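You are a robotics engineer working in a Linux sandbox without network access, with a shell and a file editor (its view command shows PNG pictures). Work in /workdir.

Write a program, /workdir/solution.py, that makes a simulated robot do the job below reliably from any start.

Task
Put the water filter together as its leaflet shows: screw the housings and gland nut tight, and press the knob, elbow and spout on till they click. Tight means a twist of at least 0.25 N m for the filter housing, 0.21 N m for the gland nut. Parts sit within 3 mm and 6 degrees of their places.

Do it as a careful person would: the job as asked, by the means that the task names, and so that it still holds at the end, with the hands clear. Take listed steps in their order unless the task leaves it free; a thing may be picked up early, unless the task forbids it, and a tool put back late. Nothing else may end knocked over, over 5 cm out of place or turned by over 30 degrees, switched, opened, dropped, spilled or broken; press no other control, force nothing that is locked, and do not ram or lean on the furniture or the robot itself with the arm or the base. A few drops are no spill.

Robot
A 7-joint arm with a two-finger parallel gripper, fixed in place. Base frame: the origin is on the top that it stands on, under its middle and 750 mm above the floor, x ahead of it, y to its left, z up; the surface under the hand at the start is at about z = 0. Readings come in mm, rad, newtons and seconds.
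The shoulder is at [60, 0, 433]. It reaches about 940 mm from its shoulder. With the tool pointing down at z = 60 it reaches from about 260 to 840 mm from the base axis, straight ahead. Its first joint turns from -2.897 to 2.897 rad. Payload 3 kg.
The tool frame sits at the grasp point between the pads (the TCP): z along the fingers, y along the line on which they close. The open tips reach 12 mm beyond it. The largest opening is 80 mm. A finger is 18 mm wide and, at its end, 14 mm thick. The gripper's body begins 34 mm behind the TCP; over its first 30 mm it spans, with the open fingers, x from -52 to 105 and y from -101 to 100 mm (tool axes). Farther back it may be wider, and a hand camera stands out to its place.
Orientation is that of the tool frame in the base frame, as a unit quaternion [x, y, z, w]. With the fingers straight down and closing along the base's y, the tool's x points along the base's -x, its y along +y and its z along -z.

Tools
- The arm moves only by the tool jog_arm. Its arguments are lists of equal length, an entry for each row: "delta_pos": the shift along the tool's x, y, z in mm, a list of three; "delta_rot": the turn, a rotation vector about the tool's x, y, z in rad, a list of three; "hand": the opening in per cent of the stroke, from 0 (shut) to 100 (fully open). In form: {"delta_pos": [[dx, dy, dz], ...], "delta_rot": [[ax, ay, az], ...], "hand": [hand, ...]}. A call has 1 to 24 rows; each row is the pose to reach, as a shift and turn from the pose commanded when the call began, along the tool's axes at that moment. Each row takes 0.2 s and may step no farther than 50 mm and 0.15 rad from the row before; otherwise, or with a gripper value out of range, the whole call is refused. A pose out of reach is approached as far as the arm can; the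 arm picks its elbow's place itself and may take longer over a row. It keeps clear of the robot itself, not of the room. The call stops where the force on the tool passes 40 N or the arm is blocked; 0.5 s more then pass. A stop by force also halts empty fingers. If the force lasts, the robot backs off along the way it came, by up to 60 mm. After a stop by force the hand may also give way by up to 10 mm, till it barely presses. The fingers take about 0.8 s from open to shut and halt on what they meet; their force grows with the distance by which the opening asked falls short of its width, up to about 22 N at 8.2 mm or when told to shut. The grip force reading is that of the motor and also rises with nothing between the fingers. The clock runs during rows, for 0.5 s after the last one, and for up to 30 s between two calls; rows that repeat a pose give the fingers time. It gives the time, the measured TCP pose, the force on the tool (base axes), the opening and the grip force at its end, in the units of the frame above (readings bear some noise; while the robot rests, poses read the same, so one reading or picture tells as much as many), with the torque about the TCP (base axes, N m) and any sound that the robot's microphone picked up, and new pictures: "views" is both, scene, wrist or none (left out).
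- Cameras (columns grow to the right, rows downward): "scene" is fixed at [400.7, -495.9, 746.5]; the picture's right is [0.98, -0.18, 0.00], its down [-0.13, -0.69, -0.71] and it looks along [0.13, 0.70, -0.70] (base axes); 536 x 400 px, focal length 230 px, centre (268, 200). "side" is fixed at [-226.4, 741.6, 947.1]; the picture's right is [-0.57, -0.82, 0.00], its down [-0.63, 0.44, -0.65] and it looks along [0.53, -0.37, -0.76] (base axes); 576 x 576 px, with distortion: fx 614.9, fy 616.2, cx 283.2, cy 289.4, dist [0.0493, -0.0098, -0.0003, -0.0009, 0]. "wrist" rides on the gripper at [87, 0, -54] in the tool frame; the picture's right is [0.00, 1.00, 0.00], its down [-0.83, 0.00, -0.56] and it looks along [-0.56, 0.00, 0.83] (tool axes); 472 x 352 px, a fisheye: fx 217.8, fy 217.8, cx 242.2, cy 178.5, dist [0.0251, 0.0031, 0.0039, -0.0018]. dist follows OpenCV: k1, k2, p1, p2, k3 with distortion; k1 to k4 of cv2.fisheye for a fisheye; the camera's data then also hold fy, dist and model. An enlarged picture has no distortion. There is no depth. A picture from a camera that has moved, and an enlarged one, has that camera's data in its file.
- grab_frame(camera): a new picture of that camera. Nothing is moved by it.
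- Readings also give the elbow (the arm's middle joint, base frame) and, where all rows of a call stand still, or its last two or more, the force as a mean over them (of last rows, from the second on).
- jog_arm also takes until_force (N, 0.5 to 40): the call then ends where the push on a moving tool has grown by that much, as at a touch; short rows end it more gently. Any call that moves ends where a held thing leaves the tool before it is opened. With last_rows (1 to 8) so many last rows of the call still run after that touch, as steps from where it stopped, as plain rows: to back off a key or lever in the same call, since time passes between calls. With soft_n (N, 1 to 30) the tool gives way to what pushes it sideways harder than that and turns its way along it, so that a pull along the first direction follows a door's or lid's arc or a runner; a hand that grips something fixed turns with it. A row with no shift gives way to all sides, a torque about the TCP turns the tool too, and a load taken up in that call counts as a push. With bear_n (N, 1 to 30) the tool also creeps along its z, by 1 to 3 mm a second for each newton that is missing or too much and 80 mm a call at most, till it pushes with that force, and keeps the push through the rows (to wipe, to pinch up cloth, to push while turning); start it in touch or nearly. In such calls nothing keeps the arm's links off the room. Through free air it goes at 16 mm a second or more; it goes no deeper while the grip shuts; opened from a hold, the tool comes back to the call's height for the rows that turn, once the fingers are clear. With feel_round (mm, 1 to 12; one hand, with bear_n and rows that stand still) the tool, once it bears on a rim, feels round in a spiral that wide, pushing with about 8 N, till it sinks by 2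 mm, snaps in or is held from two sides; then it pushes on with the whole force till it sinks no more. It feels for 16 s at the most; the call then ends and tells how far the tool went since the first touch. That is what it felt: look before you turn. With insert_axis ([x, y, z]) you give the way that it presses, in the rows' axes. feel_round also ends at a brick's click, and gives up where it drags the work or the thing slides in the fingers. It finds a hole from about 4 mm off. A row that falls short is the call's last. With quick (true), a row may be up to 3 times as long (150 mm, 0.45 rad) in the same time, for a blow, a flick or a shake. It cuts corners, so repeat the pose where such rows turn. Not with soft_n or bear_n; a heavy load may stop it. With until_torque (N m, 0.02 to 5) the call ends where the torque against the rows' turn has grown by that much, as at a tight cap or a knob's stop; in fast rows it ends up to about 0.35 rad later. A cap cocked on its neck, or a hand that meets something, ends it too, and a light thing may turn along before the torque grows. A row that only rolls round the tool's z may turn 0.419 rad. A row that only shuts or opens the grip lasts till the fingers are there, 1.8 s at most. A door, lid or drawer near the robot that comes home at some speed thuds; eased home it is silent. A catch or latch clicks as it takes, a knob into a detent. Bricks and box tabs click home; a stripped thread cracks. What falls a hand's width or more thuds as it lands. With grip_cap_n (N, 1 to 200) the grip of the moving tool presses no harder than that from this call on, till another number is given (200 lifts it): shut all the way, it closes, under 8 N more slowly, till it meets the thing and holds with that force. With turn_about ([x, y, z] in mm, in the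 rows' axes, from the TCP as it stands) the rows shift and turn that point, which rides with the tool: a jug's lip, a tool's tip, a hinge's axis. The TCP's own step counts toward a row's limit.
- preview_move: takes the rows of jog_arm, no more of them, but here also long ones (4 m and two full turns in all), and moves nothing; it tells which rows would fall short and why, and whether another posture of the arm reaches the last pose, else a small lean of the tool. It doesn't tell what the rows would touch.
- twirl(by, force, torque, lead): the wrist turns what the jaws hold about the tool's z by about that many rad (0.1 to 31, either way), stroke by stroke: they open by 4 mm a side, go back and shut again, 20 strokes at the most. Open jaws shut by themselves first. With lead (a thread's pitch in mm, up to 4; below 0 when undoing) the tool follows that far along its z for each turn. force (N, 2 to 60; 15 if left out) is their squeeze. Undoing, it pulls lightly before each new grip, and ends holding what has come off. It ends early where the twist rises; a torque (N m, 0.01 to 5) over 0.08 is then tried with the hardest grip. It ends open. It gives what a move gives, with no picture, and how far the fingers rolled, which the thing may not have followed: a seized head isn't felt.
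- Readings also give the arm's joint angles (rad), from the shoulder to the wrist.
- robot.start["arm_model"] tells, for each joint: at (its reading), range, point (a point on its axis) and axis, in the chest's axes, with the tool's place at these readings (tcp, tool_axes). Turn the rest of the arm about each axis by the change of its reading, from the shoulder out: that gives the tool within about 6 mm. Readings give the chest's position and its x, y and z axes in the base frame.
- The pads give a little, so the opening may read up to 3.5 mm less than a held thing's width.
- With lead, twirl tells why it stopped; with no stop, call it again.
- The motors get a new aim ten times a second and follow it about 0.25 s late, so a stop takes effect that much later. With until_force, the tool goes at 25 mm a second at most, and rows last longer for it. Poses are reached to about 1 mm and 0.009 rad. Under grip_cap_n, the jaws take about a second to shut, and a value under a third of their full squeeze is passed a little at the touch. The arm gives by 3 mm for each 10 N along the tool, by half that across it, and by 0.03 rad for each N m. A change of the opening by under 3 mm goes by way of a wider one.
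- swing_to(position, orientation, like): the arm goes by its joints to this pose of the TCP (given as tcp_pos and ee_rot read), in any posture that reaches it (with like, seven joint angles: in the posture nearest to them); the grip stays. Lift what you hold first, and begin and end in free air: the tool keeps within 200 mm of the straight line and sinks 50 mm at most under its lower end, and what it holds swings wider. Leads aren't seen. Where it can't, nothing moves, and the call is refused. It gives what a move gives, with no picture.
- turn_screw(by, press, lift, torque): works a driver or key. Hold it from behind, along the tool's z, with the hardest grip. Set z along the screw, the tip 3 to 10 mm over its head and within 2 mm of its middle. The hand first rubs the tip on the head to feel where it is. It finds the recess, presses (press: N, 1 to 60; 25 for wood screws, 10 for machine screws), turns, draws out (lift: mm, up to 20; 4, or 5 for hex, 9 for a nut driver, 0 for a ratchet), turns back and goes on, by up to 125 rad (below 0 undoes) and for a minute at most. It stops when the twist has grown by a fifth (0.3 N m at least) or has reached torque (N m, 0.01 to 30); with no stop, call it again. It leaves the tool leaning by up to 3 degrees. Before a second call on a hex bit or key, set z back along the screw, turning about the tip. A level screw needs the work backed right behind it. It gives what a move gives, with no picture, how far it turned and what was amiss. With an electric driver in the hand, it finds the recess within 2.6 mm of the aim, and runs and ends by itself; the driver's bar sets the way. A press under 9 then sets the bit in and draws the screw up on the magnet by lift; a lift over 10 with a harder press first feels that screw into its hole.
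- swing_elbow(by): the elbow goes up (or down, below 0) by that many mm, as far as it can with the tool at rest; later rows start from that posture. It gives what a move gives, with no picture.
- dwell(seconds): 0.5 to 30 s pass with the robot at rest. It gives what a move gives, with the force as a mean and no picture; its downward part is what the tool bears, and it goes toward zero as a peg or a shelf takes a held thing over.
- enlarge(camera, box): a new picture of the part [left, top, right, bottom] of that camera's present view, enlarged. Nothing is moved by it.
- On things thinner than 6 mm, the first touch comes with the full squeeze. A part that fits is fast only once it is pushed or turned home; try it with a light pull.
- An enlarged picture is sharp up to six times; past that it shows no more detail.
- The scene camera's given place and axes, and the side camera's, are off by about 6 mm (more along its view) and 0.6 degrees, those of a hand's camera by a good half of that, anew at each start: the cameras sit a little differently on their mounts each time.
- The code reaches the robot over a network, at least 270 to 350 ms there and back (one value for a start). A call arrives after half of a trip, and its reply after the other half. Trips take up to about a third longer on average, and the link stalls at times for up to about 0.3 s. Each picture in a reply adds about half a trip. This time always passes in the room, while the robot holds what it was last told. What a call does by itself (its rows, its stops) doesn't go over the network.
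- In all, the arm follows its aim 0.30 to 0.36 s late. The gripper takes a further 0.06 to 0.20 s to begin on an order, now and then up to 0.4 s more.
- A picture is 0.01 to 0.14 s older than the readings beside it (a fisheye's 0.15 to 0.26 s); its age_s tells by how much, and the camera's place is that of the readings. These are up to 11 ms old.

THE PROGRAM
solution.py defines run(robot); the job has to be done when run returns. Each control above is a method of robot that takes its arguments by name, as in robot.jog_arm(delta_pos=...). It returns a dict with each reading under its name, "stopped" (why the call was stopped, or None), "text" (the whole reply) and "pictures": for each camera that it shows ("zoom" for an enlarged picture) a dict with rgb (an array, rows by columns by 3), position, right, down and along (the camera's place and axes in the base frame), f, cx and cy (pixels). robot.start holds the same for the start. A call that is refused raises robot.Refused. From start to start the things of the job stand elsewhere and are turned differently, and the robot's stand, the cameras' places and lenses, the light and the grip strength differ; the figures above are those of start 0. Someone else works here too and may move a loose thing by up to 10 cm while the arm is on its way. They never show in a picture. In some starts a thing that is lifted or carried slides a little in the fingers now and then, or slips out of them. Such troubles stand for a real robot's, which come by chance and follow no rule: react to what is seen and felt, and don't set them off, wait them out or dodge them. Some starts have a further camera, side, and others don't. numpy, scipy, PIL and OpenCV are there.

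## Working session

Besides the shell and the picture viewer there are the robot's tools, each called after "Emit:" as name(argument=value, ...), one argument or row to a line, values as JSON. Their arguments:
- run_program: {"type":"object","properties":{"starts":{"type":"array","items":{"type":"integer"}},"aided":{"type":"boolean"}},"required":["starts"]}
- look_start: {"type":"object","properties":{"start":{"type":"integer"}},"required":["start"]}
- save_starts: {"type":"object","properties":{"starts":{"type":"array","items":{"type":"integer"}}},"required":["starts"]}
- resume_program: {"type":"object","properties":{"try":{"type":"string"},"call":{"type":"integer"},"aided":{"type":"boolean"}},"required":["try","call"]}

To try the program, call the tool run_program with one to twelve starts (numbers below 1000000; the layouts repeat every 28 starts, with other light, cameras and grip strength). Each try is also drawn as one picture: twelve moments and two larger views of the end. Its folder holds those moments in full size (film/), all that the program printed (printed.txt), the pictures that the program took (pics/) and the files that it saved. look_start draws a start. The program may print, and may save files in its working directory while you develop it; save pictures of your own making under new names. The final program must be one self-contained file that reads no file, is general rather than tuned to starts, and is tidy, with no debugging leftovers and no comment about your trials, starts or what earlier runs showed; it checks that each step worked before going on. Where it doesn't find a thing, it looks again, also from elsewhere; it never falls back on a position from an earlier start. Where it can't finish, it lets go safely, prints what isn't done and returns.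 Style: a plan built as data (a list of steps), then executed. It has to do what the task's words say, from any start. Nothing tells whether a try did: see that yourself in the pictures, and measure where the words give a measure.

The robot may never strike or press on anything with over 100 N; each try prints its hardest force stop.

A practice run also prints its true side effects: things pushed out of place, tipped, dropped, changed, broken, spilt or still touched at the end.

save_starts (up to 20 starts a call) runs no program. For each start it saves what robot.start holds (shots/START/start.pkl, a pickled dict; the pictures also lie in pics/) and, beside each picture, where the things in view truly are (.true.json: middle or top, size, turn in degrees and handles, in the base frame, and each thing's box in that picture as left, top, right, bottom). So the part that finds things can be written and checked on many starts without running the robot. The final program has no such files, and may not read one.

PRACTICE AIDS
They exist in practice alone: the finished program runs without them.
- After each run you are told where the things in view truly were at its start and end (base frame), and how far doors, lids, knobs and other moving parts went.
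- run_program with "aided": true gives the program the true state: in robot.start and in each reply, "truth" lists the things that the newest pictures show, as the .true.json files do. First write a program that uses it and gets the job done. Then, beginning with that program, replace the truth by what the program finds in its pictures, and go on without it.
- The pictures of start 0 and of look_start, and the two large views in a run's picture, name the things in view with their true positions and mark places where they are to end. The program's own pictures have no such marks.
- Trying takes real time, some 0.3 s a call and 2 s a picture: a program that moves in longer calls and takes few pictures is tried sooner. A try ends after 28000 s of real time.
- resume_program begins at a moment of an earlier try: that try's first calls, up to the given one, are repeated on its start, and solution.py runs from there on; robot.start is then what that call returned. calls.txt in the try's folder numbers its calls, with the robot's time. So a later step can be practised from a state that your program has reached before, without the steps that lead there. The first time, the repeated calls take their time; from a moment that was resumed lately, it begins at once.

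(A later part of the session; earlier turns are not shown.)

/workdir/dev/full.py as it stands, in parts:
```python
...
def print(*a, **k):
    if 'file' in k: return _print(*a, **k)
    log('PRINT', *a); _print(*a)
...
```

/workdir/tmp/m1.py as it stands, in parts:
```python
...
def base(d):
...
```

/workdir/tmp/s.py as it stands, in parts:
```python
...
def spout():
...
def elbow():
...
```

Emit:
run_program(
  starts=[200,201,202,203,204,205,206,207,208,209,210,211],
  aided=false,
)

```text
start 200: the program ran to its end; ended at 4241 s after 2417 calls; force stops 0; side effects: wf spout on the floor; picture: runs/048_start200/film.png
truly, at the start (base frame, mm): seal ring middle [30.0, -253.0, 20.0], turned -124.0 degrees; white cartridge middle [524.0, -16.0, 43.0], turned 31.0 degrees; seal ring middle [-15.0, -319.0, 20.0], turned -124.0 degrees; black cartridge middle [351.0, 272.0, 43.0], turned -141.0 degrees; seal ring middle [-60.0, -385.0, 20.0], turned -124.0 degrees; orange cartridge middle [473.0, 94.0, 43.0], turned 124.0 degrees; valve spindle middle [297.0, -309.0, 22.0], turned 55.0 degrees; filter housing middle [212.0, 128.0, 60.0], turned -35.0 degrees; filter housing middle [635.0, 184.0, 60.0], turned -150.0 degrees; filter housing middle [533.0, 235.0, 60.0], turned -65.0 degrees; gland nut middle [28.0, -461.0, 17.0], turned 56.0 degrees; valve knob middle [-30.0, -446.0, 20.0], turned -38.0 degrees; swivel spout middle [98.0, -446.0, 86.0], turned 146.0 degrees; inlet elbow middle [115.0, -488.0, 13.0], turned 123.0 degrees; filter base middle [301.0, -74.0, 32.0], turned -135.0 degrees; water filter leaflet middle [568.0, -215.0, 133.0], turned -131.0 degrees
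truly, at the end (base frame, mm): seal ring middle [255.0, -115.0, 34.0], turned -124.0 degrees; white cartridge middle [368.0, 4.0, 91.0], turned -113.0 degrees; seal ring middle [368.0, 4.0, 34.0], turned -14.0 degrees; black cartridge middle [312.0, -55.0, 91.0], turned -94.0 degrees; seal ring middle [311.0, -55.0, 34.0], turned -133.0 degrees; orange cartridge middle [255.0, -115.0, 91.0], turned -165.0 degrees; valve spindle middle [184.0, -152.0, 54.0], turned -80.0 degrees; filter housing middle [312.0, -55.0, 96.0], turned -25.0 degrees; filter housing middle [255.0, -115.0, 96.0], turned -131.0 degrees; filter housing middle [368.0, 4.0, 96.0], turned -91.0 degrees; gland nut middle [184.0, -152.0, 46.0], turned -12.0 degrees; valve knob middle [184.0, -152.0, 73.0], turned 149.0 degrees; swivel spout middle [-286.0, -854.0, -744.0], turned 96.0 degrees; inlet elbow middle [417.0, 55.0, 52.0], turned -134.0 degrees
swivel spout: the swivel spout slipped out of the fingers
swivel spout: the swivel spout slipped out of the fingers
swivel spout: the swivel spout is nowhere to be seen
swivel spout: there is no clear way for the arm
swivel spout: the swivel spout is nowhere to be seen
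swivel spout: the swivel spout is nowhere to be seen
Stopped: the swivel spout has been tried 6 times
Not done: swivel spout, press it in

start 201: the program ran to its end; ended at 1887 s after 758 calls; force stops 0; side effects: none; picture: runs/048_start201/film.png
truly, at the start (base frame, mm): seal ring middle [79.0, -223.0, 20.0], turned -133.0 degrees; white cartridge middle [565.0, 262.0, 43.0], turned -41.0 degrees; seal ring middle [24.0, -282.0, 20.0], turned -133.0 degrees; black cartridge middle [689.0, 127.0, 43.0], turned -30.0 degrees; seal ring middle [-30.0, -340.0, 20.0], turned -133.0 degrees; orange cartridge middle [412.0, 226.0, 43.0], turned 179.0 degrees; valve spindle middle [369.0, -153.0, 22.0], turned -86.0 degrees; filter housing middle [220.0, 39.0, 60.0], turned -124.0 degrees; filter housing middle [472.0, 168.0, 60.0], turned -1.0 degrees; filter housing middle [366.0, 317.0, 60.0], turned 55.0 degrees; gland nut middle [257.0, -453.0, 7.0], turned -27.0 degrees; valve knob middle [-58.0, -188.0, 10.0], turned 57.0 degrees; swivel spout middle [117.0, -425.0, 86.0], turned 137.0 degrees; inlet elbow middle [196.0, -305.0, 18.0], turned 107.0 degrees; water filter leaflet middle [526.0, -253.0, 133.0], turned -128.0 degrees; filter parts board middle [85.0, -338.0, 22.0], turned -133.0 degrees
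truly, at the end (base frame, mm): seal ring middle [313.0, -60.0, 34.0], turned -114.0 degrees; white cartridge middle [371.0, -3.0, 91.0], turned -93.0 degrees; seal ring middle [371.0, -3.0, 34.0], turned -90.0 degrees; black cartridge middle [313.0, -61.0, 91.0], turned 85.0 degrees; seal ring middle [255.0, -118.0, 34.0], turned -26.0 degrees; orange cartridge middle [255.0, -119.0, 91.0], turned -95.0 degrees; valve spindle middle [182.0, -155.0, 54.0], turned -67.0 degrees; filter housing middle [255.0, -119.0, 96.0], turned -117.0 degrees; filter housing middle [371.0, -3.0, 96.0], turned -78.0 degrees; filter housing middle [313.0, -61.0, 96.0], turned 2.0 degrees; gland nut middle [183.0, -154.0, 46.0], turned 37.0 degrees; valve knob middle [-89.0, -116.0, 10.0], turned 69.0 degrees; swivel spout middle [117.0, -425.0, 86.0], turned 137.0 degrees; inlet elbow middle [196.0, -305.0, 18.0], turned 107.0 degrees; filter parts board middle [85.0, -338.0, 22.0], turned -133.0 degrees; filter base middle [300.0, -74.0, 32.0], turned -135.0 degrees
white cartridge: the white cartridge does not sit as it should
valve knob: the hand cannot get at the valve knob
valve knob: the hand cannot get at the valve knob
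valve knob: the hand cannot get at the valve knob
valve knob: the hand cannot get at the valve knob
valve knob: the hand cannot get at the valve knob
valve knob: the hand cannot get at the valve knob
Stopped: the valve knob has been tried 6 times
Not done: valve knob, press it on
Not done: inlet elbow, press it in
Not done: swivel spout, press it in

start 202: the program ran to its end; ended at 1691 s after 633 calls; force stops 0; side effects: none; picture: runs/048_start202/film.png
truly, at the start (base frame, mm): seal ring middle [92.0, -219.0, 20.0], turned -135.0 degrees; white cartridge middle [431.0, 287.0, 43.0], turned -115.0 degrees; seal ring middle [35.0, -276.0, 20.0], turned -135.0 degrees; black cartridge middle [228.0, 139.0, 43.0], turned 3.0 degrees; seal ring middle [-21.0, -332.0, 20.0], turned -135.0 degrees; orange cartridge middle [537.0, 17.0, 43.0], turned 27.0 degrees; valve spindle middle [180.0, -320.0, 32.0], turned -156.0 degrees; filter housing middle [602.0, 211.0, 60.0], turned 138.0 degrees; filter housing middle [785.0, 85.0, 60.0], turned -156.0 degrees; filter housing middle [528.0, 141.0, 60.0], turned 140.0 degrees; gland nut middle [-5.0, -183.0, 7.0], turned 73.0 degrees; valve knob middle [-150.0, -196.0, 10.0], turned -156.0 degrees; swivel spout middle [122.0, -422.0, 86.0], turned 135.0 degrees; inlet elbow middle [-42.0, -446.0, 8.0], turned -58.0 degrees; filter base middle [301.0, -74.0, 32.0], turned -135.0 degrees; water filter leaflet middle [424.0, -337.0, 133.0], turned -134.0 degrees
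truly, at the end (base frame, mm): seal ring middle [255.0, -120.0, 34.0], turned -45.0 degrees; white cartridge middle [372.0, -4.0, 91.0], turned -29.0 degrees; seal ring middle [371.0, -4.0, 34.0], turned -115.0 degrees; black cartridge middle [314.0, -62.0, 91.0], turned -23.0 degrees; seal ring middle [313.0, -62.0, 34.0], turned -77.0 degrees; orange cartridge middle [255.0, -120.0, 91.0], turned 131.0 degrees; valve spindle middle [183.0, -155.0, 54.0], turned 158.0 degrees; filter housing middle [255.0, -120.0, 96.0], turned 124.0 degrees; filter housing middle [313.0, -62.0, 96.0], turned -109.0 degrees; filter housing middle [371.0, -4.0, 96.0], turned 51.0 degrees; gland nut middle [183.0, -155.0, 46.0], turned 77.0 degrees; valve knob middle [183.0, -155.0, 73.0], turned -82.0 degrees; swivel spout middle [199.0, -172.0, 109.0], turned -136.0 degrees; inlet elbow middle [421.0, 45.0, 52.0], turned -134.0 degrees; filter base middle [300.0, -75.0, 32.0], turned -135.0 degrees; water filter leaflet middle [424.0, -337.0, 133.0], turned -134.0 degrees

start 203: the program ran to its end; ended at 1803 s after 653 calls; force stops 0; side effects: none; picture: runs/048_start203/film.png
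truly, at the start (base frame, mm): seal ring middle [14.0, -307.0, 20.0], turned -135.0 degrees; white cartridge middle [432.0, -141.0, 43.0], turned 25.0 degrees; seal ring middle [-43.0, -364.0, 20.0], turned -135.0 degrees; black cartridge middle [412.0, 10.0, 43.0], turned -52.0 degrees; seal ring middle [-99.0, -421.0, 20.0], turned -135.0 degrees; orange cartridge middle [312.0, 178.0, 43.0], turned -94.0 degrees; valve spindle middle [308.0, -266.0, 22.0], turned 138.0 degrees; filter housing middle [272.0, 89.0, 60.0], turned -61.0 degrees; filter housing middle [576.0, -129.0, 60.0], turned 68.0 degrees; filter housing middle [433.0, 107.0, 60.0], turned -119.0 degrees; gland nut middle [173.0, -609.0, 7.0], turned -90.0 degrees; valve knob middle [-46.0, -573.0, 10.0], turned 40.0 degrees; swivel spout middle [45.0, -509.0, 86.0], turned 135.0 degrees; inlet elbow middle [-106.0, -519.0, 8.0], turned 176.0 degrees; water filter leaflet middle [397.0, -398.0, 133.0], turned -134.0 degrees; filter base middle [230.0, -145.0, 32.0], turned -135.0 degrees
truly, at the end (base frame, mm): seal ring middle [185.0, -190.0, 34.0], turned -137.0 degrees; white cartridge middle [301.0, -72.0, 91.0], turned 129.0 degrees; seal ring middle [301.0, -72.0, 34.0], turned 35.0 degrees; black cartridge middle [243.0, -130.0, 91.0], turned -97.0 degrees; seal ring middle [244.0, -130.0, 34.0], turned 15.0 degrees; orange cartridge middle [186.0, -189.0, 91.0], turned 170.0 degrees; valve spindle middle [114.0, -225.0, 54.0], turned 31.0 degrees; filter housing middle [301.0, -73.0, 96.0], turned 167.0 degrees; filter housing middle [185.0, -189.0, 96.0], turned 106.0 degrees; filter housing middle [243.0, -131.0, 96.0], turned -171.0 degrees; gland nut middle [113.0, -224.0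, 46.0], turned -67.0 degrees; valve knob middle [114.0, -225.0, 73.0], turned -125.0 degrees; swivel spout middle [130.0, -241.0, 109.0], turned -134.0 degrees; inlet elbow middle [351.0, -23.0, 52.0], turned -136.0 degrees; filter base middle [231.0, -143.0, 32.0], turned -135.0 degrees; filter parts board middle [17.0, -420.0, 22.0], turned -134.0 degrees
valve knob: the valve knob would not go on

start 204: the program ran to its end; ended at 1912 s after 746 calls; force stops 0; side effects: none; picture: runs/048_start204/film.png
truly, at the start (base frame, mm): seal ring middle [113.0, -188.0, 20.0], turned -86.0 degrees; white cartridge middle [71.0, 562.0, 43.0], turned 60.0 degrees; seal ring middle [118.0, -268.0, 20.0], turned -86.0 degrees; black cartridge middle [87.0, 367.0, 43.0], turned -144.0 degrees; seal ring middle [123.0, -348.0, 20.0], turned -86.0 degrees; orange cartridge middle [434.0, 353.0, 43.0], turned -131.0 degrees; valve spindle middle [172.0, -287.0, 32.0], turned 177.0 degrees; filter housing middle [463.0, 451.0, 60.0], turned -51.0 degrees; filter housing middle [386.0, 173.0, 60.0], turned 65.0 degrees; filter housing middle [251.0, 355.0, 60.0], turned 99.0 degrees; gland nut middle [388.0, -60.0, 7.0], turned 51.0 degrees; valve knob middle [479.0, -253.0, 10.0], turned 8.0 degrees; swivel spout middle [286.0, -299.0, 86.0], turned -176.0 degrees; inlet elbow middle [378.0, 87.0, 8.0], turned -1.0 degrees; water filter leaflet middle [540.0, 81.0, 133.0], turned -90.0 degrees; filter base middle [265.0, 110.0, 32.0], turned -90.0 degrees
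truly, at the end (base frame, mm): seal ring middle [262.0, 45.0, 34.0], turned -41.0 degrees; white cartridge middle [264.0, 209.0, 91.0], turned 150.0 degrees; seal ring middle [264.0, 210.0, 34.0], turned -12.0 degrees; black cartridge middle [264.0, 127.0, 91.0], turned -84.0 degrees; seal ring middle [264.0, 127.0, 34.0], turned -70.0 degrees; orange cartridge middle [263.0, 45.0, 91.0], turned -31.0 degrees; valve spindle middle [236.0, -30.0, 54.0], turned -54.0 degrees; filter housing middle [263.0, 45.0, 96.0], turned 1.0 degrees; filter housing middle [264.0, 209.0, 96.0], turned 117.0 degrees; filter housing middle [263.0, 127.0, 96.0], turned 91.0 degrees; gland nut middle [236.0, -31.0, 46.0], turned -142.0 degrees; valve knob middle [236.0, -30.0, 73.0], turned -172.0 degrees; swivel spout middle [260.0, -31.0, 109.0], turned -90.0 degrees; inlet elbow middle [265.0, 280.0, 52.0], turned -91.0 degrees; filter base middle [263.0, 109.0, 32.0], turned -90.0 degrees; water filter leaflet middle [540.0, 81.0, 133.0], turned -90.0 degrees
valve spindle: the valve spindle could not be carried to its place

start 205: the program ran to its end; ended at 2051 s after 773 calls; force stops 0; side effects: none; picture: runs/048_start205/film.png
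truly, at the start (base frame, mm): seal ring middle [202.0, -204.0, 20.0], turned -84.0 degrees; white cartridge middle [397.0, 157.0, 43.0], turned -142.0 degrees; seal ring middle [211.0, -284.0, 20.0], turned -84.0 degrees; black cartridge middle [396.0, 281.0, 43.0], turned -10.0 degrees; seal ring middle [219.0, -363.0, 20.0], turned -84.0 degrees; orange cartridge middle [514.0, 398.0, 43.0], turned -26.0 degrees; valve spindle middle [365.0, 59.0, 22.0], turned -80.0 degrees; filter housing middle [355.0, 366.0, 60.0], turned -159.0 degrees; filter housing middle [145.0, 335.0, 60.0], turned -90.0 degrees; filter housing middle [31.0, 404.0, 60.0], turned -126.0 degrees; gland nut middle [307.0, -436.0, 7.0], turned -94.0 degrees; valve knob middle [333.0, -255.0, 20.0], turned 24.0 degrees; swivel spout middle [379.0, -307.0, 86.0], turned -174.0 degrees; inlet elbow middle [482.0, -249.0, 8.0], turned 151.0 degrees; water filter leaflet middle [552.0, 64.0, 133.0], turned -89.0 degrees; filler cap middle [370.0, 590.0, 8.0], turned -90.0 degrees
truly, at the end (base frame, mm): seal ring middle [260.0, 79.0, 34.0], turned -2.0 degrees; white cartridge middle [262.0, 160.0, 91.0], turned -93.0 degrees; seal ring middle [257.0, -3.0, 34.0], turned -2.0 degrees; black cartridge middle [260.0, 78.0, 91.0], turned 44.0 degrees; seal ring middle [261.0, 160.0, 34.0], turned 88.0 degrees; orange cartridge middle [257.0, -4.0, 91.0], turned 32.0 degrees; valve spindle middle [229.0, -79.0, 54.0], turned -162.0 degrees; filter housing middle [257.0, -4.0, 96.0], turned -159.0 degrees; filter housing middle [262.0, 160.0, 96.0], turned -160.0 degrees; filter housing middle [260.0, 78.0, 96.0], turned -146.0 degrees; gland nut middle [229.0, -79.0, 46.0], turned 3.0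 degrees; valve knob middle [229.0, -79.0, 73.0], turned 132.0 degrees; swivel spout middle [253.0, -80.0, 109.0], turned -91.0 degrees; inlet elbow middle [264.0, 230.0, 52.0], turned -92.0 degrees; filter base middle [259.0, 60.0, 32.0], turned -92.0 degrees; filter parts board middle [293.0, -275.0, 22.0], turned -84.0 degrees
filter housing 3: the fingers have lost the filter housing 3
filter housing 3: there is no room to turn the filter housing 3
filter housing 3: there is no room to turn the filter housing 3
filter housing 3: there is no room to turn the filter housing 3
filter housing 3: there is no room to turn the filter housing 3

start 206: the program ran to its end; ended at 1621 s after 624 calls; force stops 0; side effects: none; picture: runs/048_start206/film.png
truly, at the start (base frame, mm): seal ring middle [27.0, -286.0, 20.0], turned -140.0 degrees; white cartridge middle [570.0, -115.0, 43.0], turned 93.0 degrees; seal ring middle [-34.0, -337.0, 20.0], turned -140.0 degrees; black cartridge middle [291.0, 242.0, 43.0], turned -70.0 degrees; seal ring middle [-96.0, -388.0, 20.0], turned -140.0 degrees; orange cartridge middle [461.0, 9.0, 43.0], turned -138.0 degrees; valve spindle middle [80.0, -400.0, 32.0], turned -86.0 degrees; filter housing middle [294.0, -250.0, 60.0], turned -100.0 degrees; filter housing middle [220.0, 111.0, 60.0], turned -145.0 degrees; filter housing middle [597.0, -10.0, 60.0], turned 9.0 degrees; gland nut middle [168.0, -390.0, 14.0], turned -60.0 degrees; valve knob middle [-198.0, -337.0, 10.0], turned -70.0 degrees; swivel spout middle [38.0, -491.0, 86.0], turned 130.0 degrees; inlet elbow middle [-79.0, -492.0, 12.0], turned -170.0 degrees; water filter leaflet middle [428.0, -356.0, 133.0], turned -132.0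 degrees; filter base middle [230.0, -145.0, 32.0], turned -135.0 degrees
truly, at the end (base frame, mm): seal ring middle [183.0, -190.0, 34.0], turned -106.0 degrees; white cartridge middle [299.0, -75.0, 91.0], turned -32.0 degrees; seal ring middle [299.0, -75.0, 34.0], turned -115.0 degrees; black cartridge middle [241.0, -132.0, 91.0], turned -135.0 degrees; seal ring middle [242.0, -133.0, 34.0], turned 134.0 degrees; orange cartridge middle [183.0, -191.0, 91.0], turned -83.0 degrees; valve spindle middle [111.0, -225.0, 54.0], turned 48.0 degrees; filter housing middle [183.0, -190.0, 96.0], turned -113.0 degrees; filter housing middle [241.0, -133.0, 96.0], turned 93.0 degrees; filter housing middle [299.0, -75.0, 96.0], turned 26.0 degrees; gland nut middle [111.0, -226.0, 46.0], turned -73.0 degrees; valve knob middle [111.0, -225.0, 73.0], turned -125.0 degrees; swivel spout middle [127.0, -243.0, 109.0], turned -135.0 degrees; inlet elbow middle [349.0, -25.0, 52.0], turned -135.0 degrees; filter base middle [228.0, -145.0, 32.0], turned -135.0 degrees; filter parts board middle [18.0, -401.0, 22.0], turned -141.0 degrees

start 207: the program ran to its end; ended at 1469 s after 546 calls; force stops 1, the hardest at 40 N; side effects: none; picture: runs/048_start207/film.png
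truly, at the start (base frame, mm): seal ring middle [46.0, -236.0, 20.0], turned -137.0 degrees; white cartridge middle [439.0, 98.0, 43.0], turned 13.0 degrees; seal ring middle [-13.0, -290.0, 20.0], turned -137.0 degrees; black cartridge middle [258.0, 64.0, 43.0], turned -16.0 degrees; seal ring middle [-71.0, -345.0, 20.0], turned -137.0 degrees; orange cartridge middle [260.0, 196.0, 43.0], turned -47.0 degrees; valve spindle middle [80.0, -595.0, 22.0], turned -164.0 degrees; filter housing middle [611.0, -96.0, 60.0], turned -47.0 degrees; filter housing middle [488.0, -57.0, 60.0], turned -15.0 degrees; filter housing middle [540.0, 126.0, 60.0], turned -147.0 degrees; gland nut middle [95.0, -330.0, 17.0], turned -61.0 degrees; valve knob middle [284.0, -241.0, 10.0], turned -18.0 degrees; swivel spout middle [69.0, -439.0, 86.0], turned 133.0 degrees; inlet elbow middle [-54.0, -481.0, 8.0], turned -77.0 degrees; water filter leaflet middle [438.0, -355.0, 133.0], turned -141.0 degrees; filter parts board middle [43.0, -351.0, 22.0], turned -137.0 degrees
truly, at the end (base frame, mm): seal ring middle [221.0, -154.0, 34.0], turned -45.0 degrees; white cartridge middle [337.0, -38.0, 91.0], turned 19.0 degrees; seal ring middle [337.0, -38.0, 34.0], turned -76.0 degrees; black cartridge middle [279.0, -96.0, 91.0], turned -69.0 degrees; seal ring middle [279.0, -96.0, 34.0], turned 16.0 degrees; orange cartridge middle [222.0, -154.0, 91.0], turned -131.0 degrees; valve spindle middle [150.0, -189.0, 54.0], turned 70.0 degrees; filter housing middle [222.0, -154.0, 96.0], turned -24.0 degrees; filter housing middle [337.0, -38.0, 96.0], turned 22.0 degrees; filter housing middle [279.0, -96.0, 96.0], turned 111.0 degrees; gland nut middle [150.0, -190.0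, 46.0], turned 110.0 degrees; valve knob middle [150.0, -189.0, 73.0], turned 87.0 degrees; swivel spout middle [166.0, -207.0, 109.0], turned -135.0 degrees; inlet elbow middle [387.0, 12.0, 52.0], turned -134.0 degrees; filter base middle [267.0, -109.0, 32.0], turned -135.0 degrees; filter parts board middle [43.0, -350.0, 22.0], turned -137.0 degrees

start 208: the program ran to its end; ended at 1545 s after 637 calls; force stops 0; side effects: none; picture: runs/048_start208/film.png
truly, at the start (base frame, mm): seal ring middle [227.0, 121.0, 20.0], turned -91.0 degrees; white cartridge middle [363.0, 490.0, 43.0], turned 5.0 degrees; seal ring middle [225.0, 41.0, 20.0], turned -91.0 degrees; black cartridge middle [10.0, 481.0, 43.0], turned 140.0 degrees; seal ring middle [224.0, -39.0, 20.0], turned -91.0 degrees; orange cartridge middle [164.0, 708.0, 43.0], turned 89.0 degrees; valve spindle middle [410.0, -114.0, 22.0], turned -118.0 degrees; filter housing middle [189.0, 798.0, 60.0], turned 76.0 degrees; filter housing middle [377.0, 714.0, 60.0], turned -127.0 degrees; filter housing middle [107.0, 502.0, 60.0], turned -71.0 degrees; gland nut middle [340.0, -116.0, 7.0], turned -111.0 degrees; valve knob middle [480.0, 114.0, 10.0], turned -85.0 degrees; swivel spout middle [389.0, -4.0, 86.0], turned 179.0 degrees; inlet elbow middle [257.0, -126.0, 8.0], turned -95.0 degrees; filter base middle [265.0, 360.0, 32.0], turned -90.0 degrees; water filter leaflet middle [549.0, 423.0, 133.0], turned -97.0 degrees
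truly, at the end (base frame, mm): seal ring middle [265.0, 295.0, 34.0], turned -171.0 degrees; white cartridge middle [265.0, 460.0, 91.0], turned 15.0 degrees; seal ring middle [265.0, 377.0, 34.0], turned -171.0 degrees; black cartridge middle [266.0, 378.0, 91.0], turned 101.0 degrees; seal ring middle [265.0, 460.0, 34.0], turned -101.0 degrees; orange cartridge middle [265.0, 295.0, 91.0], turned 49.0 degrees; valve spindle middle [239.0, 219.0, 54.0], turned 100.0 degrees; filter housing middle [265.0, 377.0, 96.0], turned 49.0 degrees; filter housing middle [265.0, 459.0, 96.0], turned -135.0 degrees; filter housing middle [265.0, 295.0, 96.0], turned -120.0 degrees; gland nut middle [239.0, 219.0, 46.0], turned -14.0 degrees; valve knob middle [239.0, 219.0, 73.0], turned -35.0 degrees; swivel spout middle [263.0, 219.0, 109.0], turned -89.0 degrees; inlet elbow middle [265.0, 530.0, 52.0], turned -89.0 degrees; filter base middle [265.0, 359.0, 32.0], turned -90.0 degrees; filter parts board middle [308.0, 39.0, 22.0], turned -91.0 degrees

start 209: the program ran to its end; ended at 1703 s after 665 calls; force stops 0; side effects: none; picture: runs/048_start209/film.png
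truly, at the start (base frame, mm): seal ring middle [21.0, -290.0, 20.0], turned -135.0 degrees; white cartridge middle [508.0, 74.0, 43.0], turned 85.0 degrees; seal ring middle [-35.0, -346.0, 20.0], turned -135.0 degrees; black cartridge middle [580.0, 103.0, 43.0], turned -91.0 degrees; seal ring middle [-92.0, -403.0, 20.0], turned -135.0 degrees; orange cartridge middle [234.0, -301.0, 43.0], turned -178.0 degrees; valve spindle middle [-6.0, -462.0, 32.0], turned -79.0 degrees; filter housing middle [278.0, 70.0, 60.0], turned 24.0 degrees; filter housing middle [411.0, 128.0, 60.0], turned -139.0 degrees; filter housing middle [486.0, -24.0, 60.0], turned -121.0 degrees; gland nut middle [-72.0, -547.0, 7.0], turned -104.0 degrees; valve knob middle [-96.0, -206.0, 10.0], turned 138.0 degrees; swivel spout middle [52.0, -493.0, 86.0], turned 135.0 degrees; inlet elbow middle [58.0, -377.0, 18.0], turned -63.0 degrees; grow dome middle [600.0, 204.0, 19.0], turned -135.0 degrees; water filter leaflet middle [407.0, -350.0, 133.0], turned -135.0 degrees
truly, at the end (base frame, mm): seal ring middle [184.0, -191.0, 34.0], turned -85.0 degrees; white cartridge middle [300.0, -76.0, 91.0], turned -171.0 degrees; seal ring middle [242.0, -133.0, 34.0], turned 145.0 degrees; black cartridge middle [242.0, -134.0, 91.0], turned -6.0 degrees; seal ring middle [300.0, -77.0, 34.0], turned 24.0 degrees; orange cartridge middle [184.0, -191.0, 91.0], turned -144.0 degrees; valve spindle middle [111.0, -226.0, 54.0], turned -7.0 degrees; filter housing middle [300.0, -76.0, 96.0], turned -113.0 degrees; filter housing middle [183.0, -191.0, 96.0], turned 148.0 degrees; filter housing middle [242.0, -134.0, 96.0], turned -124.0 degrees; gland nut middle [111.0, -226.0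, 46.0], turned -86.0 degrees; valve knob middle [111.0, -226.0, 73.0], turned -87.0 degrees; swivel spout middle [128.0, -243.0, 109.0], turned -135.0 degrees; inlet elbow middle [351.0, -27.0, 52.0], turned -136.0 degrees; filter base middle [229.0, -146.0, 32.0], turned -135.0 degrees; filter parts board middle [30.0, -407.0, 22.0], turned -136.0 degrees

start 210: the program ran to its end; ended at 2278 s after 946 calls; force stops 0; side effects: none; picture: runs/048_start210/film.png
truly, at the start (base frame, mm): seal ring middle [216.0, -186.0, 20.0], turned -93.0 degrees; white cartridge middle [322.0, 321.0, 43.0], turned -75.0 degrees; seal ring middle [212.0, -266.0, 20.0], turned -93.0 degrees; black cartridge middle [390.0, 120.0, 43.0], turned 26.0 degrees; seal ring middle [208.0, -346.0, 20.0], turned -93.0 degrees; orange cartridge middle [156.0, 340.0, 43.0], turned -66.0 degrees; valve spindle middle [43.0, -272.0, 22.0], turned -68.0 degrees; filter housing middle [241.0, 297.0, 60.0], turned 167.0 degrees; filter housing middle [451.0, 303.0, 60.0], turned 8.0 degrees; filter housing middle [369.0, 454.0, 60.0], turned 90.0 degrees; gland nut middle [463.0, -278.0, 7.0], turned 72.0 degrees; valve knob middle [542.0, -378.0, 10.0], turned -108.0 degrees; swivel spout middle [375.0, -316.0, 86.0], turned 177.0 degrees; inlet elbow middle [295.0, -226.0, 18.0], turned 90.0 degrees; filter parts board middle [294.0, -270.0, 22.0], turned -93.0 degrees
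truly, at the end (base frame, mm): seal ring middle [264.0, 157.0, 34.0], turned -52.0 degrees; white cartridge middle [263.0, 157.0, 91.0], turned -167.0 degrees; seal ring middle [258.0, -7.0, 34.0], turned -83.0 degrees; black cartridge middle [261.0, 75.0, 91.0], turned -58.0 degrees; seal ring middle [261.0, 74.0, 34.0], turned -82.0 degrees; orange cartridge middle [258.0, -7.0, 91.0], turned -142.0 degrees; valve spindle middle [230.0, -82.0, 54.0], turned -69.0 degrees; filter housing middle [258.0, -7.0, 96.0], turned 117.0 degrees; filter housing middle [263.0, 157.0, 96.0], turned -52.0 degrees; filter housing middle [261.0, 75.0, 96.0], turned 130.0 degrees; gland nut middle [230.0, -83.0, 46.0], turned 63.0 degrees; valve knob middle [230.0, -82.0, 73.0], turned 111.0 degrees; swivel spout middle [254.0, -84.0, 109.0], turned -91.0 degrees; inlet elbow middle [265.0, 227.0, 52.0], turned -93.0 degrees; filter base middle [260.0, 57.0, 32.0], turned -92.0 degrees; filter parts board middle [293.0, -270.0, 22.0], turned -93.0 degrees
inlet elbow: the inlet elbow slipped out of the fingers

start 211: the program ran to its end; ended at 1981 s after 728 calls; force stops 0; side effects: none; picture: runs/048_start211/film.png
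truly, at the start (base frame, mm): seal ring middle [21.0, -290.0, 20.0], turned -135.0 degrees; white cartridge middle [408.0, -136.0, 43.0], turned -39.0 degrees; seal ring middle [-35.0, -346.0, 20.0], turned -135.0 degrees; black cartridge middle [690.0, -36.0, 43.0], turned -37.0 degrees; seal ring middle [-92.0, -403.0, 20.0], turned -135.0 degrees; orange cartridge middle [575.0, 5.0, 43.0], turned -78.0 degrees; valve spindle middle [-8.0, -591.0, 22.0], turned -164.0 degrees; filter housing middle [311.0, -253.0, 60.0], turned -50.0 degrees; filter housing middle [405.0, 182.0, 60.0], turned -134.0 degrees; filter housing middle [440.0, 286.0, 60.0], turned -80.0 degrees; gland nut middle [158.0, -574.0, 7.0], turned -45.0 degrees; valve knob middle [-88.0, -178.0, 10.0], turned -167.0 degrees; swivel spout middle [52.0, -493.0, 86.0], turned 135.0 degrees; inlet elbow middle [137.0, -355.0, 20.0], turned 108.0 degrees; water filter leaflet middle [444.0, -378.0, 133.0], turned -137.0 degrees; filter base middle [230.0, -145.0, 32.0], turned -135.0 degrees
truly, at the end (base frame, mm): seal ring middle [187.0, -189.0, 34.0], turned -96.0 degrees; white cartridge middle [302.0, -73.0, 91.0], turned -154.0 degrees; seal ring middle [302.0, -73.0, 34.0], turned -125.0 degrees; black cartridge middle [244.0, -131.0, 91.0], turned 78.0 degrees; seal ring middle [245.0, -131.0, 34.0], turned -155.0 degrees; orange cartridge middle [186.0, -189.0, 91.0], turned -108.0 degrees; valve spindle middle [114.0, -224.0, 54.0], turned -100.0 degrees; filter housing middle [186.0, -189.0, 96.0], turned -53.0 degrees; filter housing middle [302.0, -73.0, 96.0], turned 173.0 degrees; filter housing middle [244.0, -131.0, 96.0], turned -133.0 degrees; gland nut middle [114.0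, -224.0, 46.0], turned 158.0 degrees; valve knob middle [114.0, -224.0, 73.0], turned -172.0 degrees; swivel spout middle [130.0, -242.0, 109.0], turned -132.0 degrees; inlet elbow middle [352.0, -23.0, 52.0], turned -137.0 degrees; filter base middle [231.0, -144.0, 32.0], turned -135.0 degrees; filter parts board middle [21.0, -406.0, 22.0], turned -135.0 degrees
orange cartridge: the orange cartridge does not sit as it should
inlet elbow: the inlet elbow slipped out of the fingers
```

```bash
cd /workdir && cmp solution.py runs/048_start205/solution.py && cp solution.py tmp/solution_048.py && cp -r src tmp/src_048; ls runs/048_start205 runs/048_start205/film | head -40; cat runs/048_start205/printed.txt
```

```text
runs/048_start205:
calls.txt
film
film.png
pics
printed.txt
solution.py

runs/048_start205/film:
00_0s.png
01_56s.png
02_122s.png
03_196s.png
04_319s.png
05_508s.png
06_699s.png
07_964s.png
08_1188s.png
09_1470s.png
10_1721s.png
11_2051s.png
filter housing 3: the fingers have lost the filter housing 3
filter housing 3: there is no room to turn the filter housing 3
filter housing 3: there is no room to turn the filter housing 3
filter housing 3: there is no room to turn the filter housing 3
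filter housing 3: there is no room to turn the filter housing 3
```

View /workdir/runs/048_start205/film.png

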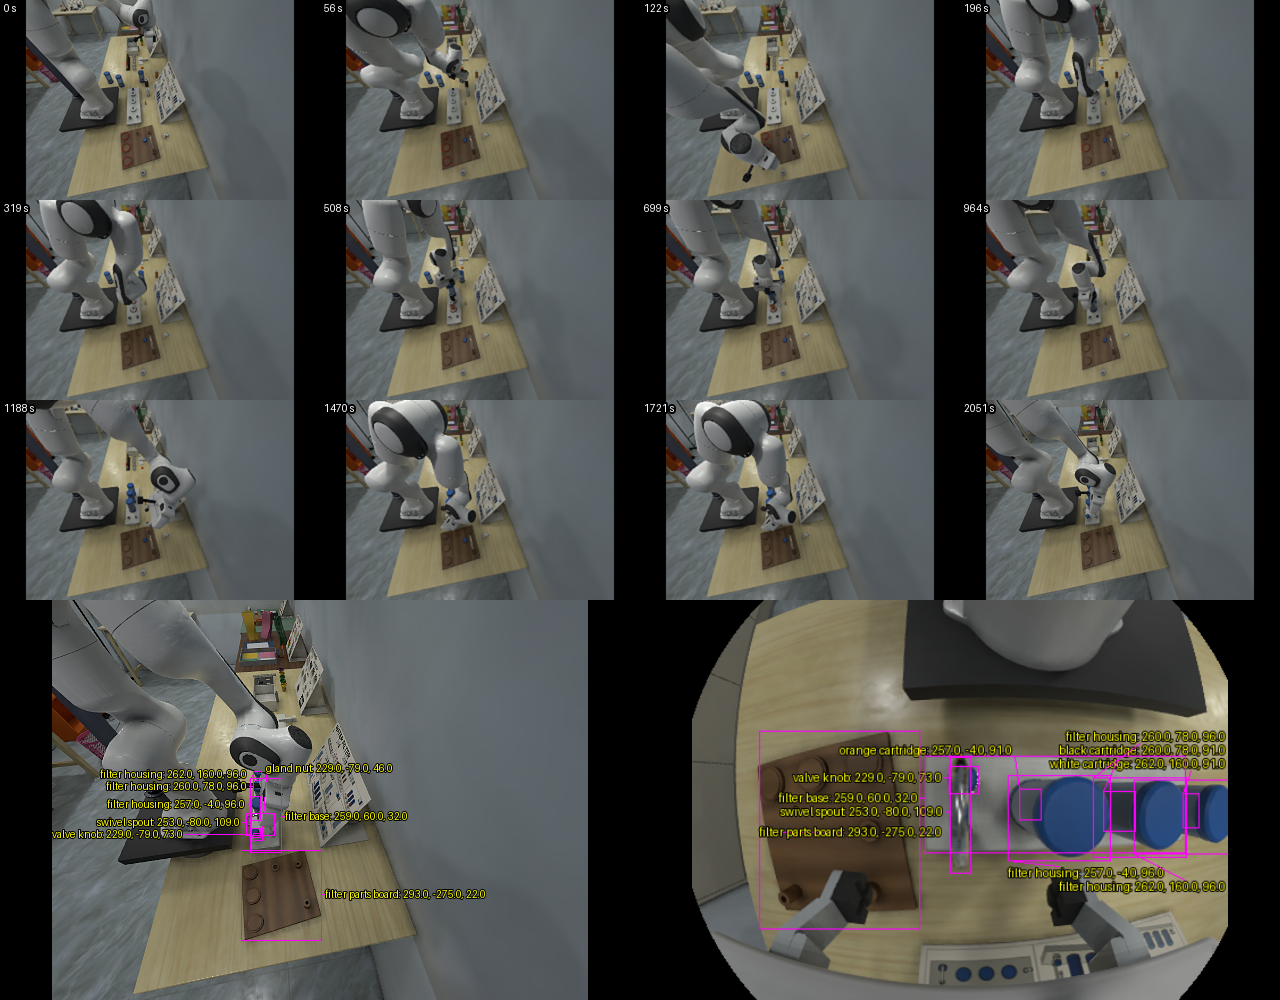

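View /workdir/runs/048_start201/film.png

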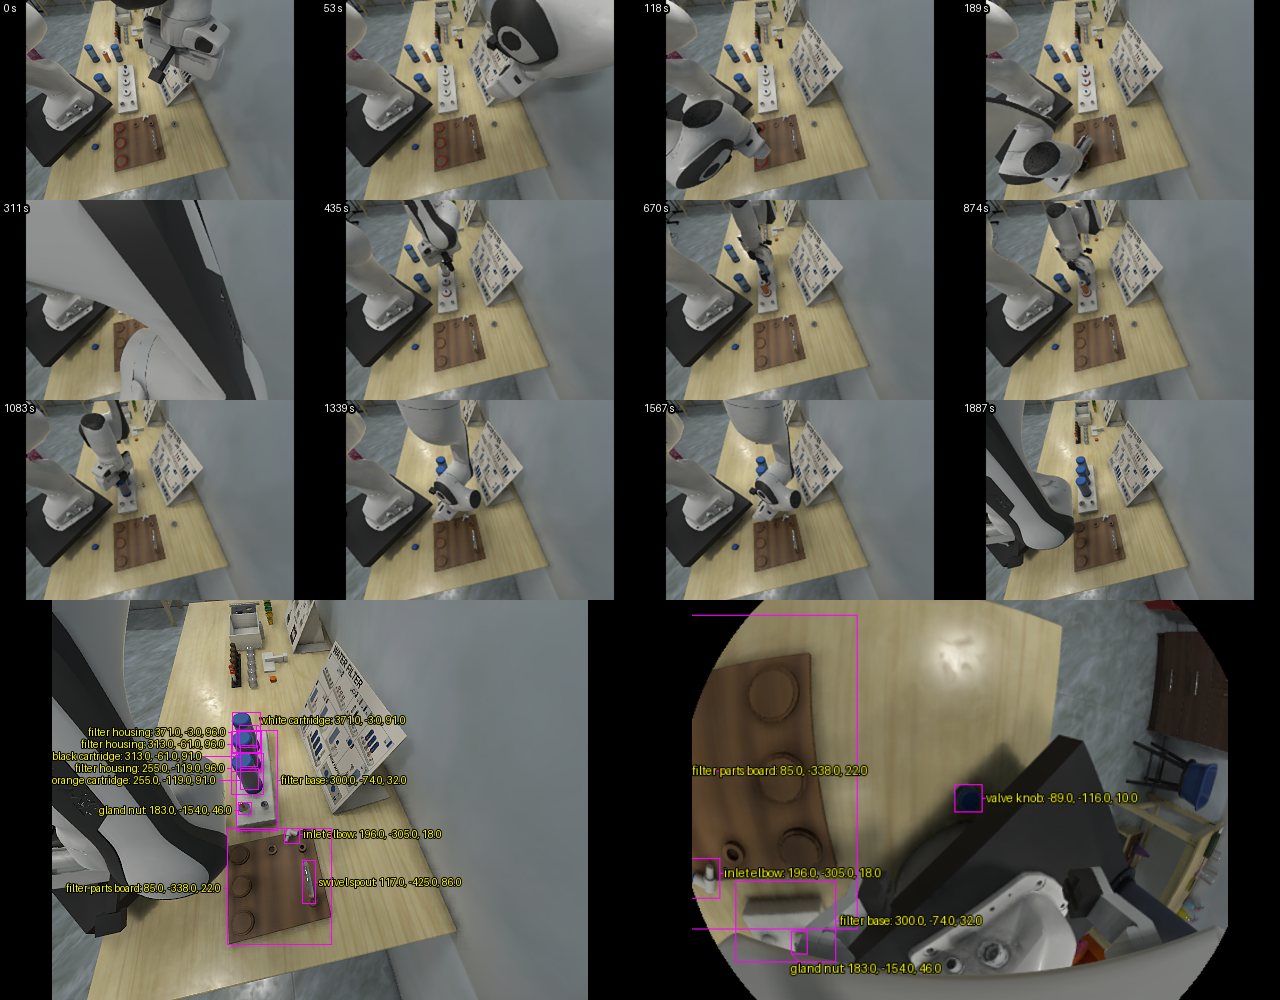

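```bash
cd /workdir && cat > tmp/verify.py <<'E'
import numpy as np, math
# base(x,y,yaw); rings; cartridges w,b,o; housings; spindle; nut; knob; spout(x,y,yaw); elbow(x,y,yaw)  -- copied from the tool's report
R={202:((300,-75,-135),[(255,-120),(371,-4),(313,-62)],[(372,-4),(314,-62),(255,-120)],[(255,-120),(313,-62),(371,-4)],(183,-155),(183,-155),(183,-155),(199,-172,-136),(421,45,-134)),
203:((231,-143,-135),[(185,-190),(301,-72),(244,-130)],[(301,-72),(243,-130),(186,-189)],[(301,-73),(185,-189),(243,-131)],(114,-225),(113,-224),(114,-225),(130,-241,-134),(351,-23,-136)),
204:((263,109,-90),[(262,45),(264,210),(264,127)],[(264,209),(264,127),(263,45)],[(263,45),(264,209),(263,127)],(236,-30),(236,-31),(236,-30),(260,-31,-90),(265,280,-91)),
205:((259,60,-92),[(260,79),(257,-3),(261,160)],[(262,160),(260,78),(257,-4)],[(257,-4),(262,160),(260,78)],(229,-79),(229,-79),(229,-79),(253,-80,-91),(264,230,-92)),
206:((228,-145,-135),[(183,-190),(299,-75),(242,-133)],[(299,-75),(241,-132),(183,-191)],[(183,-190),(241,-133),(299,-75)],(111,-225),(111,-226),(111,-225),(127,-243,-135),(349,-25,-135)),
207:((267,-109,-135),[(221,-154),(337,-38),(279,-96)],[(337,-38),(279,-96),(222,-154)],[(222,-154),(337,-38),(279,-96)],(150,-189),(150,-190),(150,-189),(166,-207,-135),(387,12,-134)),
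208:((265,359,-90),[(265,295),(265,377),(265,460)],[(265,460),(266,378),(265,295)],[(265,377),(265,459),(265,295)],(239,219),(239,219),(239,219),(263,219,-89),(265,530,-89)),
209:((229,-146,-135),[(184,-191),(242,-133),(300,-77)],[(300,-76),(242,-134),(184,-191)],[(300,-76),(183,-191),(242,-134)],(111,-226),(111,-226),(111,-226),(128,-243,-135),(351,-27,-136)),
210:((260,57,-92),[(264,157),(258,-7),(261,74)],[(263,157),(261,75),(258,-7)],[(258,-7),(263,157),(261,75)],(230,-82),(230,-83),(230,-82),(254,-84,-91),(265,227,-93)),
211:((231,-144,-135),[(187,-189),(302,-73),(245,-131)],[(302,-73),(244,-131),(186,-189)],[(186,-189),(302,-73),(244,-131)],(114,-224),(114,-224),(114,-224),(130,-242,-132),(352,-23,-137))}
B=np.array([(-100,0),(-18,0),(64,0)])
def report(R):
  for k,(b,ri,ca,ho,sp,nu,kn,so,el) in R.items():
    a=math.radians(b[2]); M=np.array([[math.cos(a),-math.sin(a)],[math.sin(a),math.cos(a)]]); loc=lambda p:(np.array(p,float)[...,:2]-b[:2])@M
    e=[np.linalg.norm(loc(p)-B,axis=1).min() for p in ri+ho]+list(np.linalg.norm(loc(ca)-B,axis=1))+[np.linalg.norm(loc(p)-(140,-26)) for p in (sp,nu,kn)]+[np.linalg.norm(loc(so)-(140,-2.4)),np.linalg.norm(loc(el)-(-170.4,0))]
    print(k,'worst offset %.1f mm'%max(e),'spout',so[2]-b[2],'elbow',el[2]-b[2])
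if __name__=='__main__': report(R)
E
python3 tmp/verify.py
cat > tmp/sheet.py <<'E'
import sys,glob,cv2,numpy as np,json
d,a,b=sys.argv[1],int(sys.argv[2]),int(sys.argv[3]); fs=[(int(f.split('/')[-1].split('_')[0]),f) for f in glob.glob(f'/workdir/runs/{d}/pics/*_zoom.png')]
fs=[x for x in sorted(fs) if a<=x[0]<=b][:24]; ims=[]
for n,f in fs:
    im=cv2.resize(cv2.imread(f),(260,260)); cv2.putText(im,str(n),(4,18),0,.6,(0,0,255),2); ims.append(im)
while len(ims)%6: ims.append(ims[0]*0)
cv2.imwrite(sys.argv[4],np.vstack([np.hstack(ims[i:i+6]) for i in range(0,len(ims),6)]))
E
awk '{print $1,$2,$4}' runs/048_start201/calls.txt | awk '$2>1560' | awk '{printf "%s:%s ", $1, substr($3,1,1)} NR%30==0{print ""}' | head -12; ls runs/048_start201/pics | grep zoom.png | sed 's/_zoom.png//' | sort -n | tail -50 | tr '\n' ' '
```

```text
202 worst offset 1.3 mm spout -1 elbow 1
203 worst offset 1.9 mm spout 1 elbow -1
204 worst offset 2.1 mm spout 0 elbow -1
205 worst offset 1.5 mm spout 1 elbow 0
206 worst offset 1.5 mm spout 0 elbow 0
207 worst offset 0.8 mm spout 0 elbow 1
208 worst offset 1.4 mm spout 1 elbow 1
209 worst offset 2.1 mm spout 0 elbow -1
210 worst offset 1.7 mm spout 1 elbow -1
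211 worst offset 1.3 mm spout 3 elbow -2
594:j 595:j 596:j 597:j 598:j 599:j 600:j 601:e 602:s 603:j 604:e 605:s 606:s 607:j 608:e 609:j 610:s 611:s 612:j 613:e 614:s 615:j 616:e 617:s 618:s 619:j 620:e 621:s 622:s 623:j 
624:e 625:s 626:s 627:j 628:e 629:s 630:s 631:j 632:e 633:s 634:j 635:e 636:j 637:j 638:j 639:s 640:s 641:s 642:j 643:e 644:s 645:j 646:e 647:s 648:j 649:e 650:s 651:j 652:e 653:s 
654:s 655:s 656:j 657:e 658:s 659:j 660:e 661:j 662:j 663:s 664:s 665:s 666:j 667:e 668:s 669:j 670:e 671:s 672:j 673:e 674:s 675:j 676:e 677:s 678:s 679:s 680:j 681:e 682:s 683:j 
684:e 685:j 686:j 687:s 688:s 689:s 690:j 691:e 692:s 693:j 694:e 695:s 696:j 697:e 698:s 699:j 700:e 701:s 702:s 703:s 704:j 705:e 706:s 707:j 708:e 709:j 710:j 711:s 712:s 713:s 
714:j 715:e 716:s 717:j 718:e 719:s 720:j 721:e 722:s 723:j 724:e 725:s 726:s 727:s 728:j 729:e 730:s 731:j 732:e 733:j 734:j 735:s 736:s 737:s 738:j 739:e 740:s 741:j 742:e 743:s 
744:j 745:e 746:s 747:j 748:e 749:s 750:s 751:s 752:j 753:e 754:s 755:j 756:e 757:j 758:j 502 505 512 517 521 525 531 534 541 548 661 664 668 673 676 680 684 688 692 695 703 706 710 713 718 721 728 731 734 737 742 745 752 755 759 762 767 770 777 780 783 786 791 794 801 804 808 811 816 819 
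```

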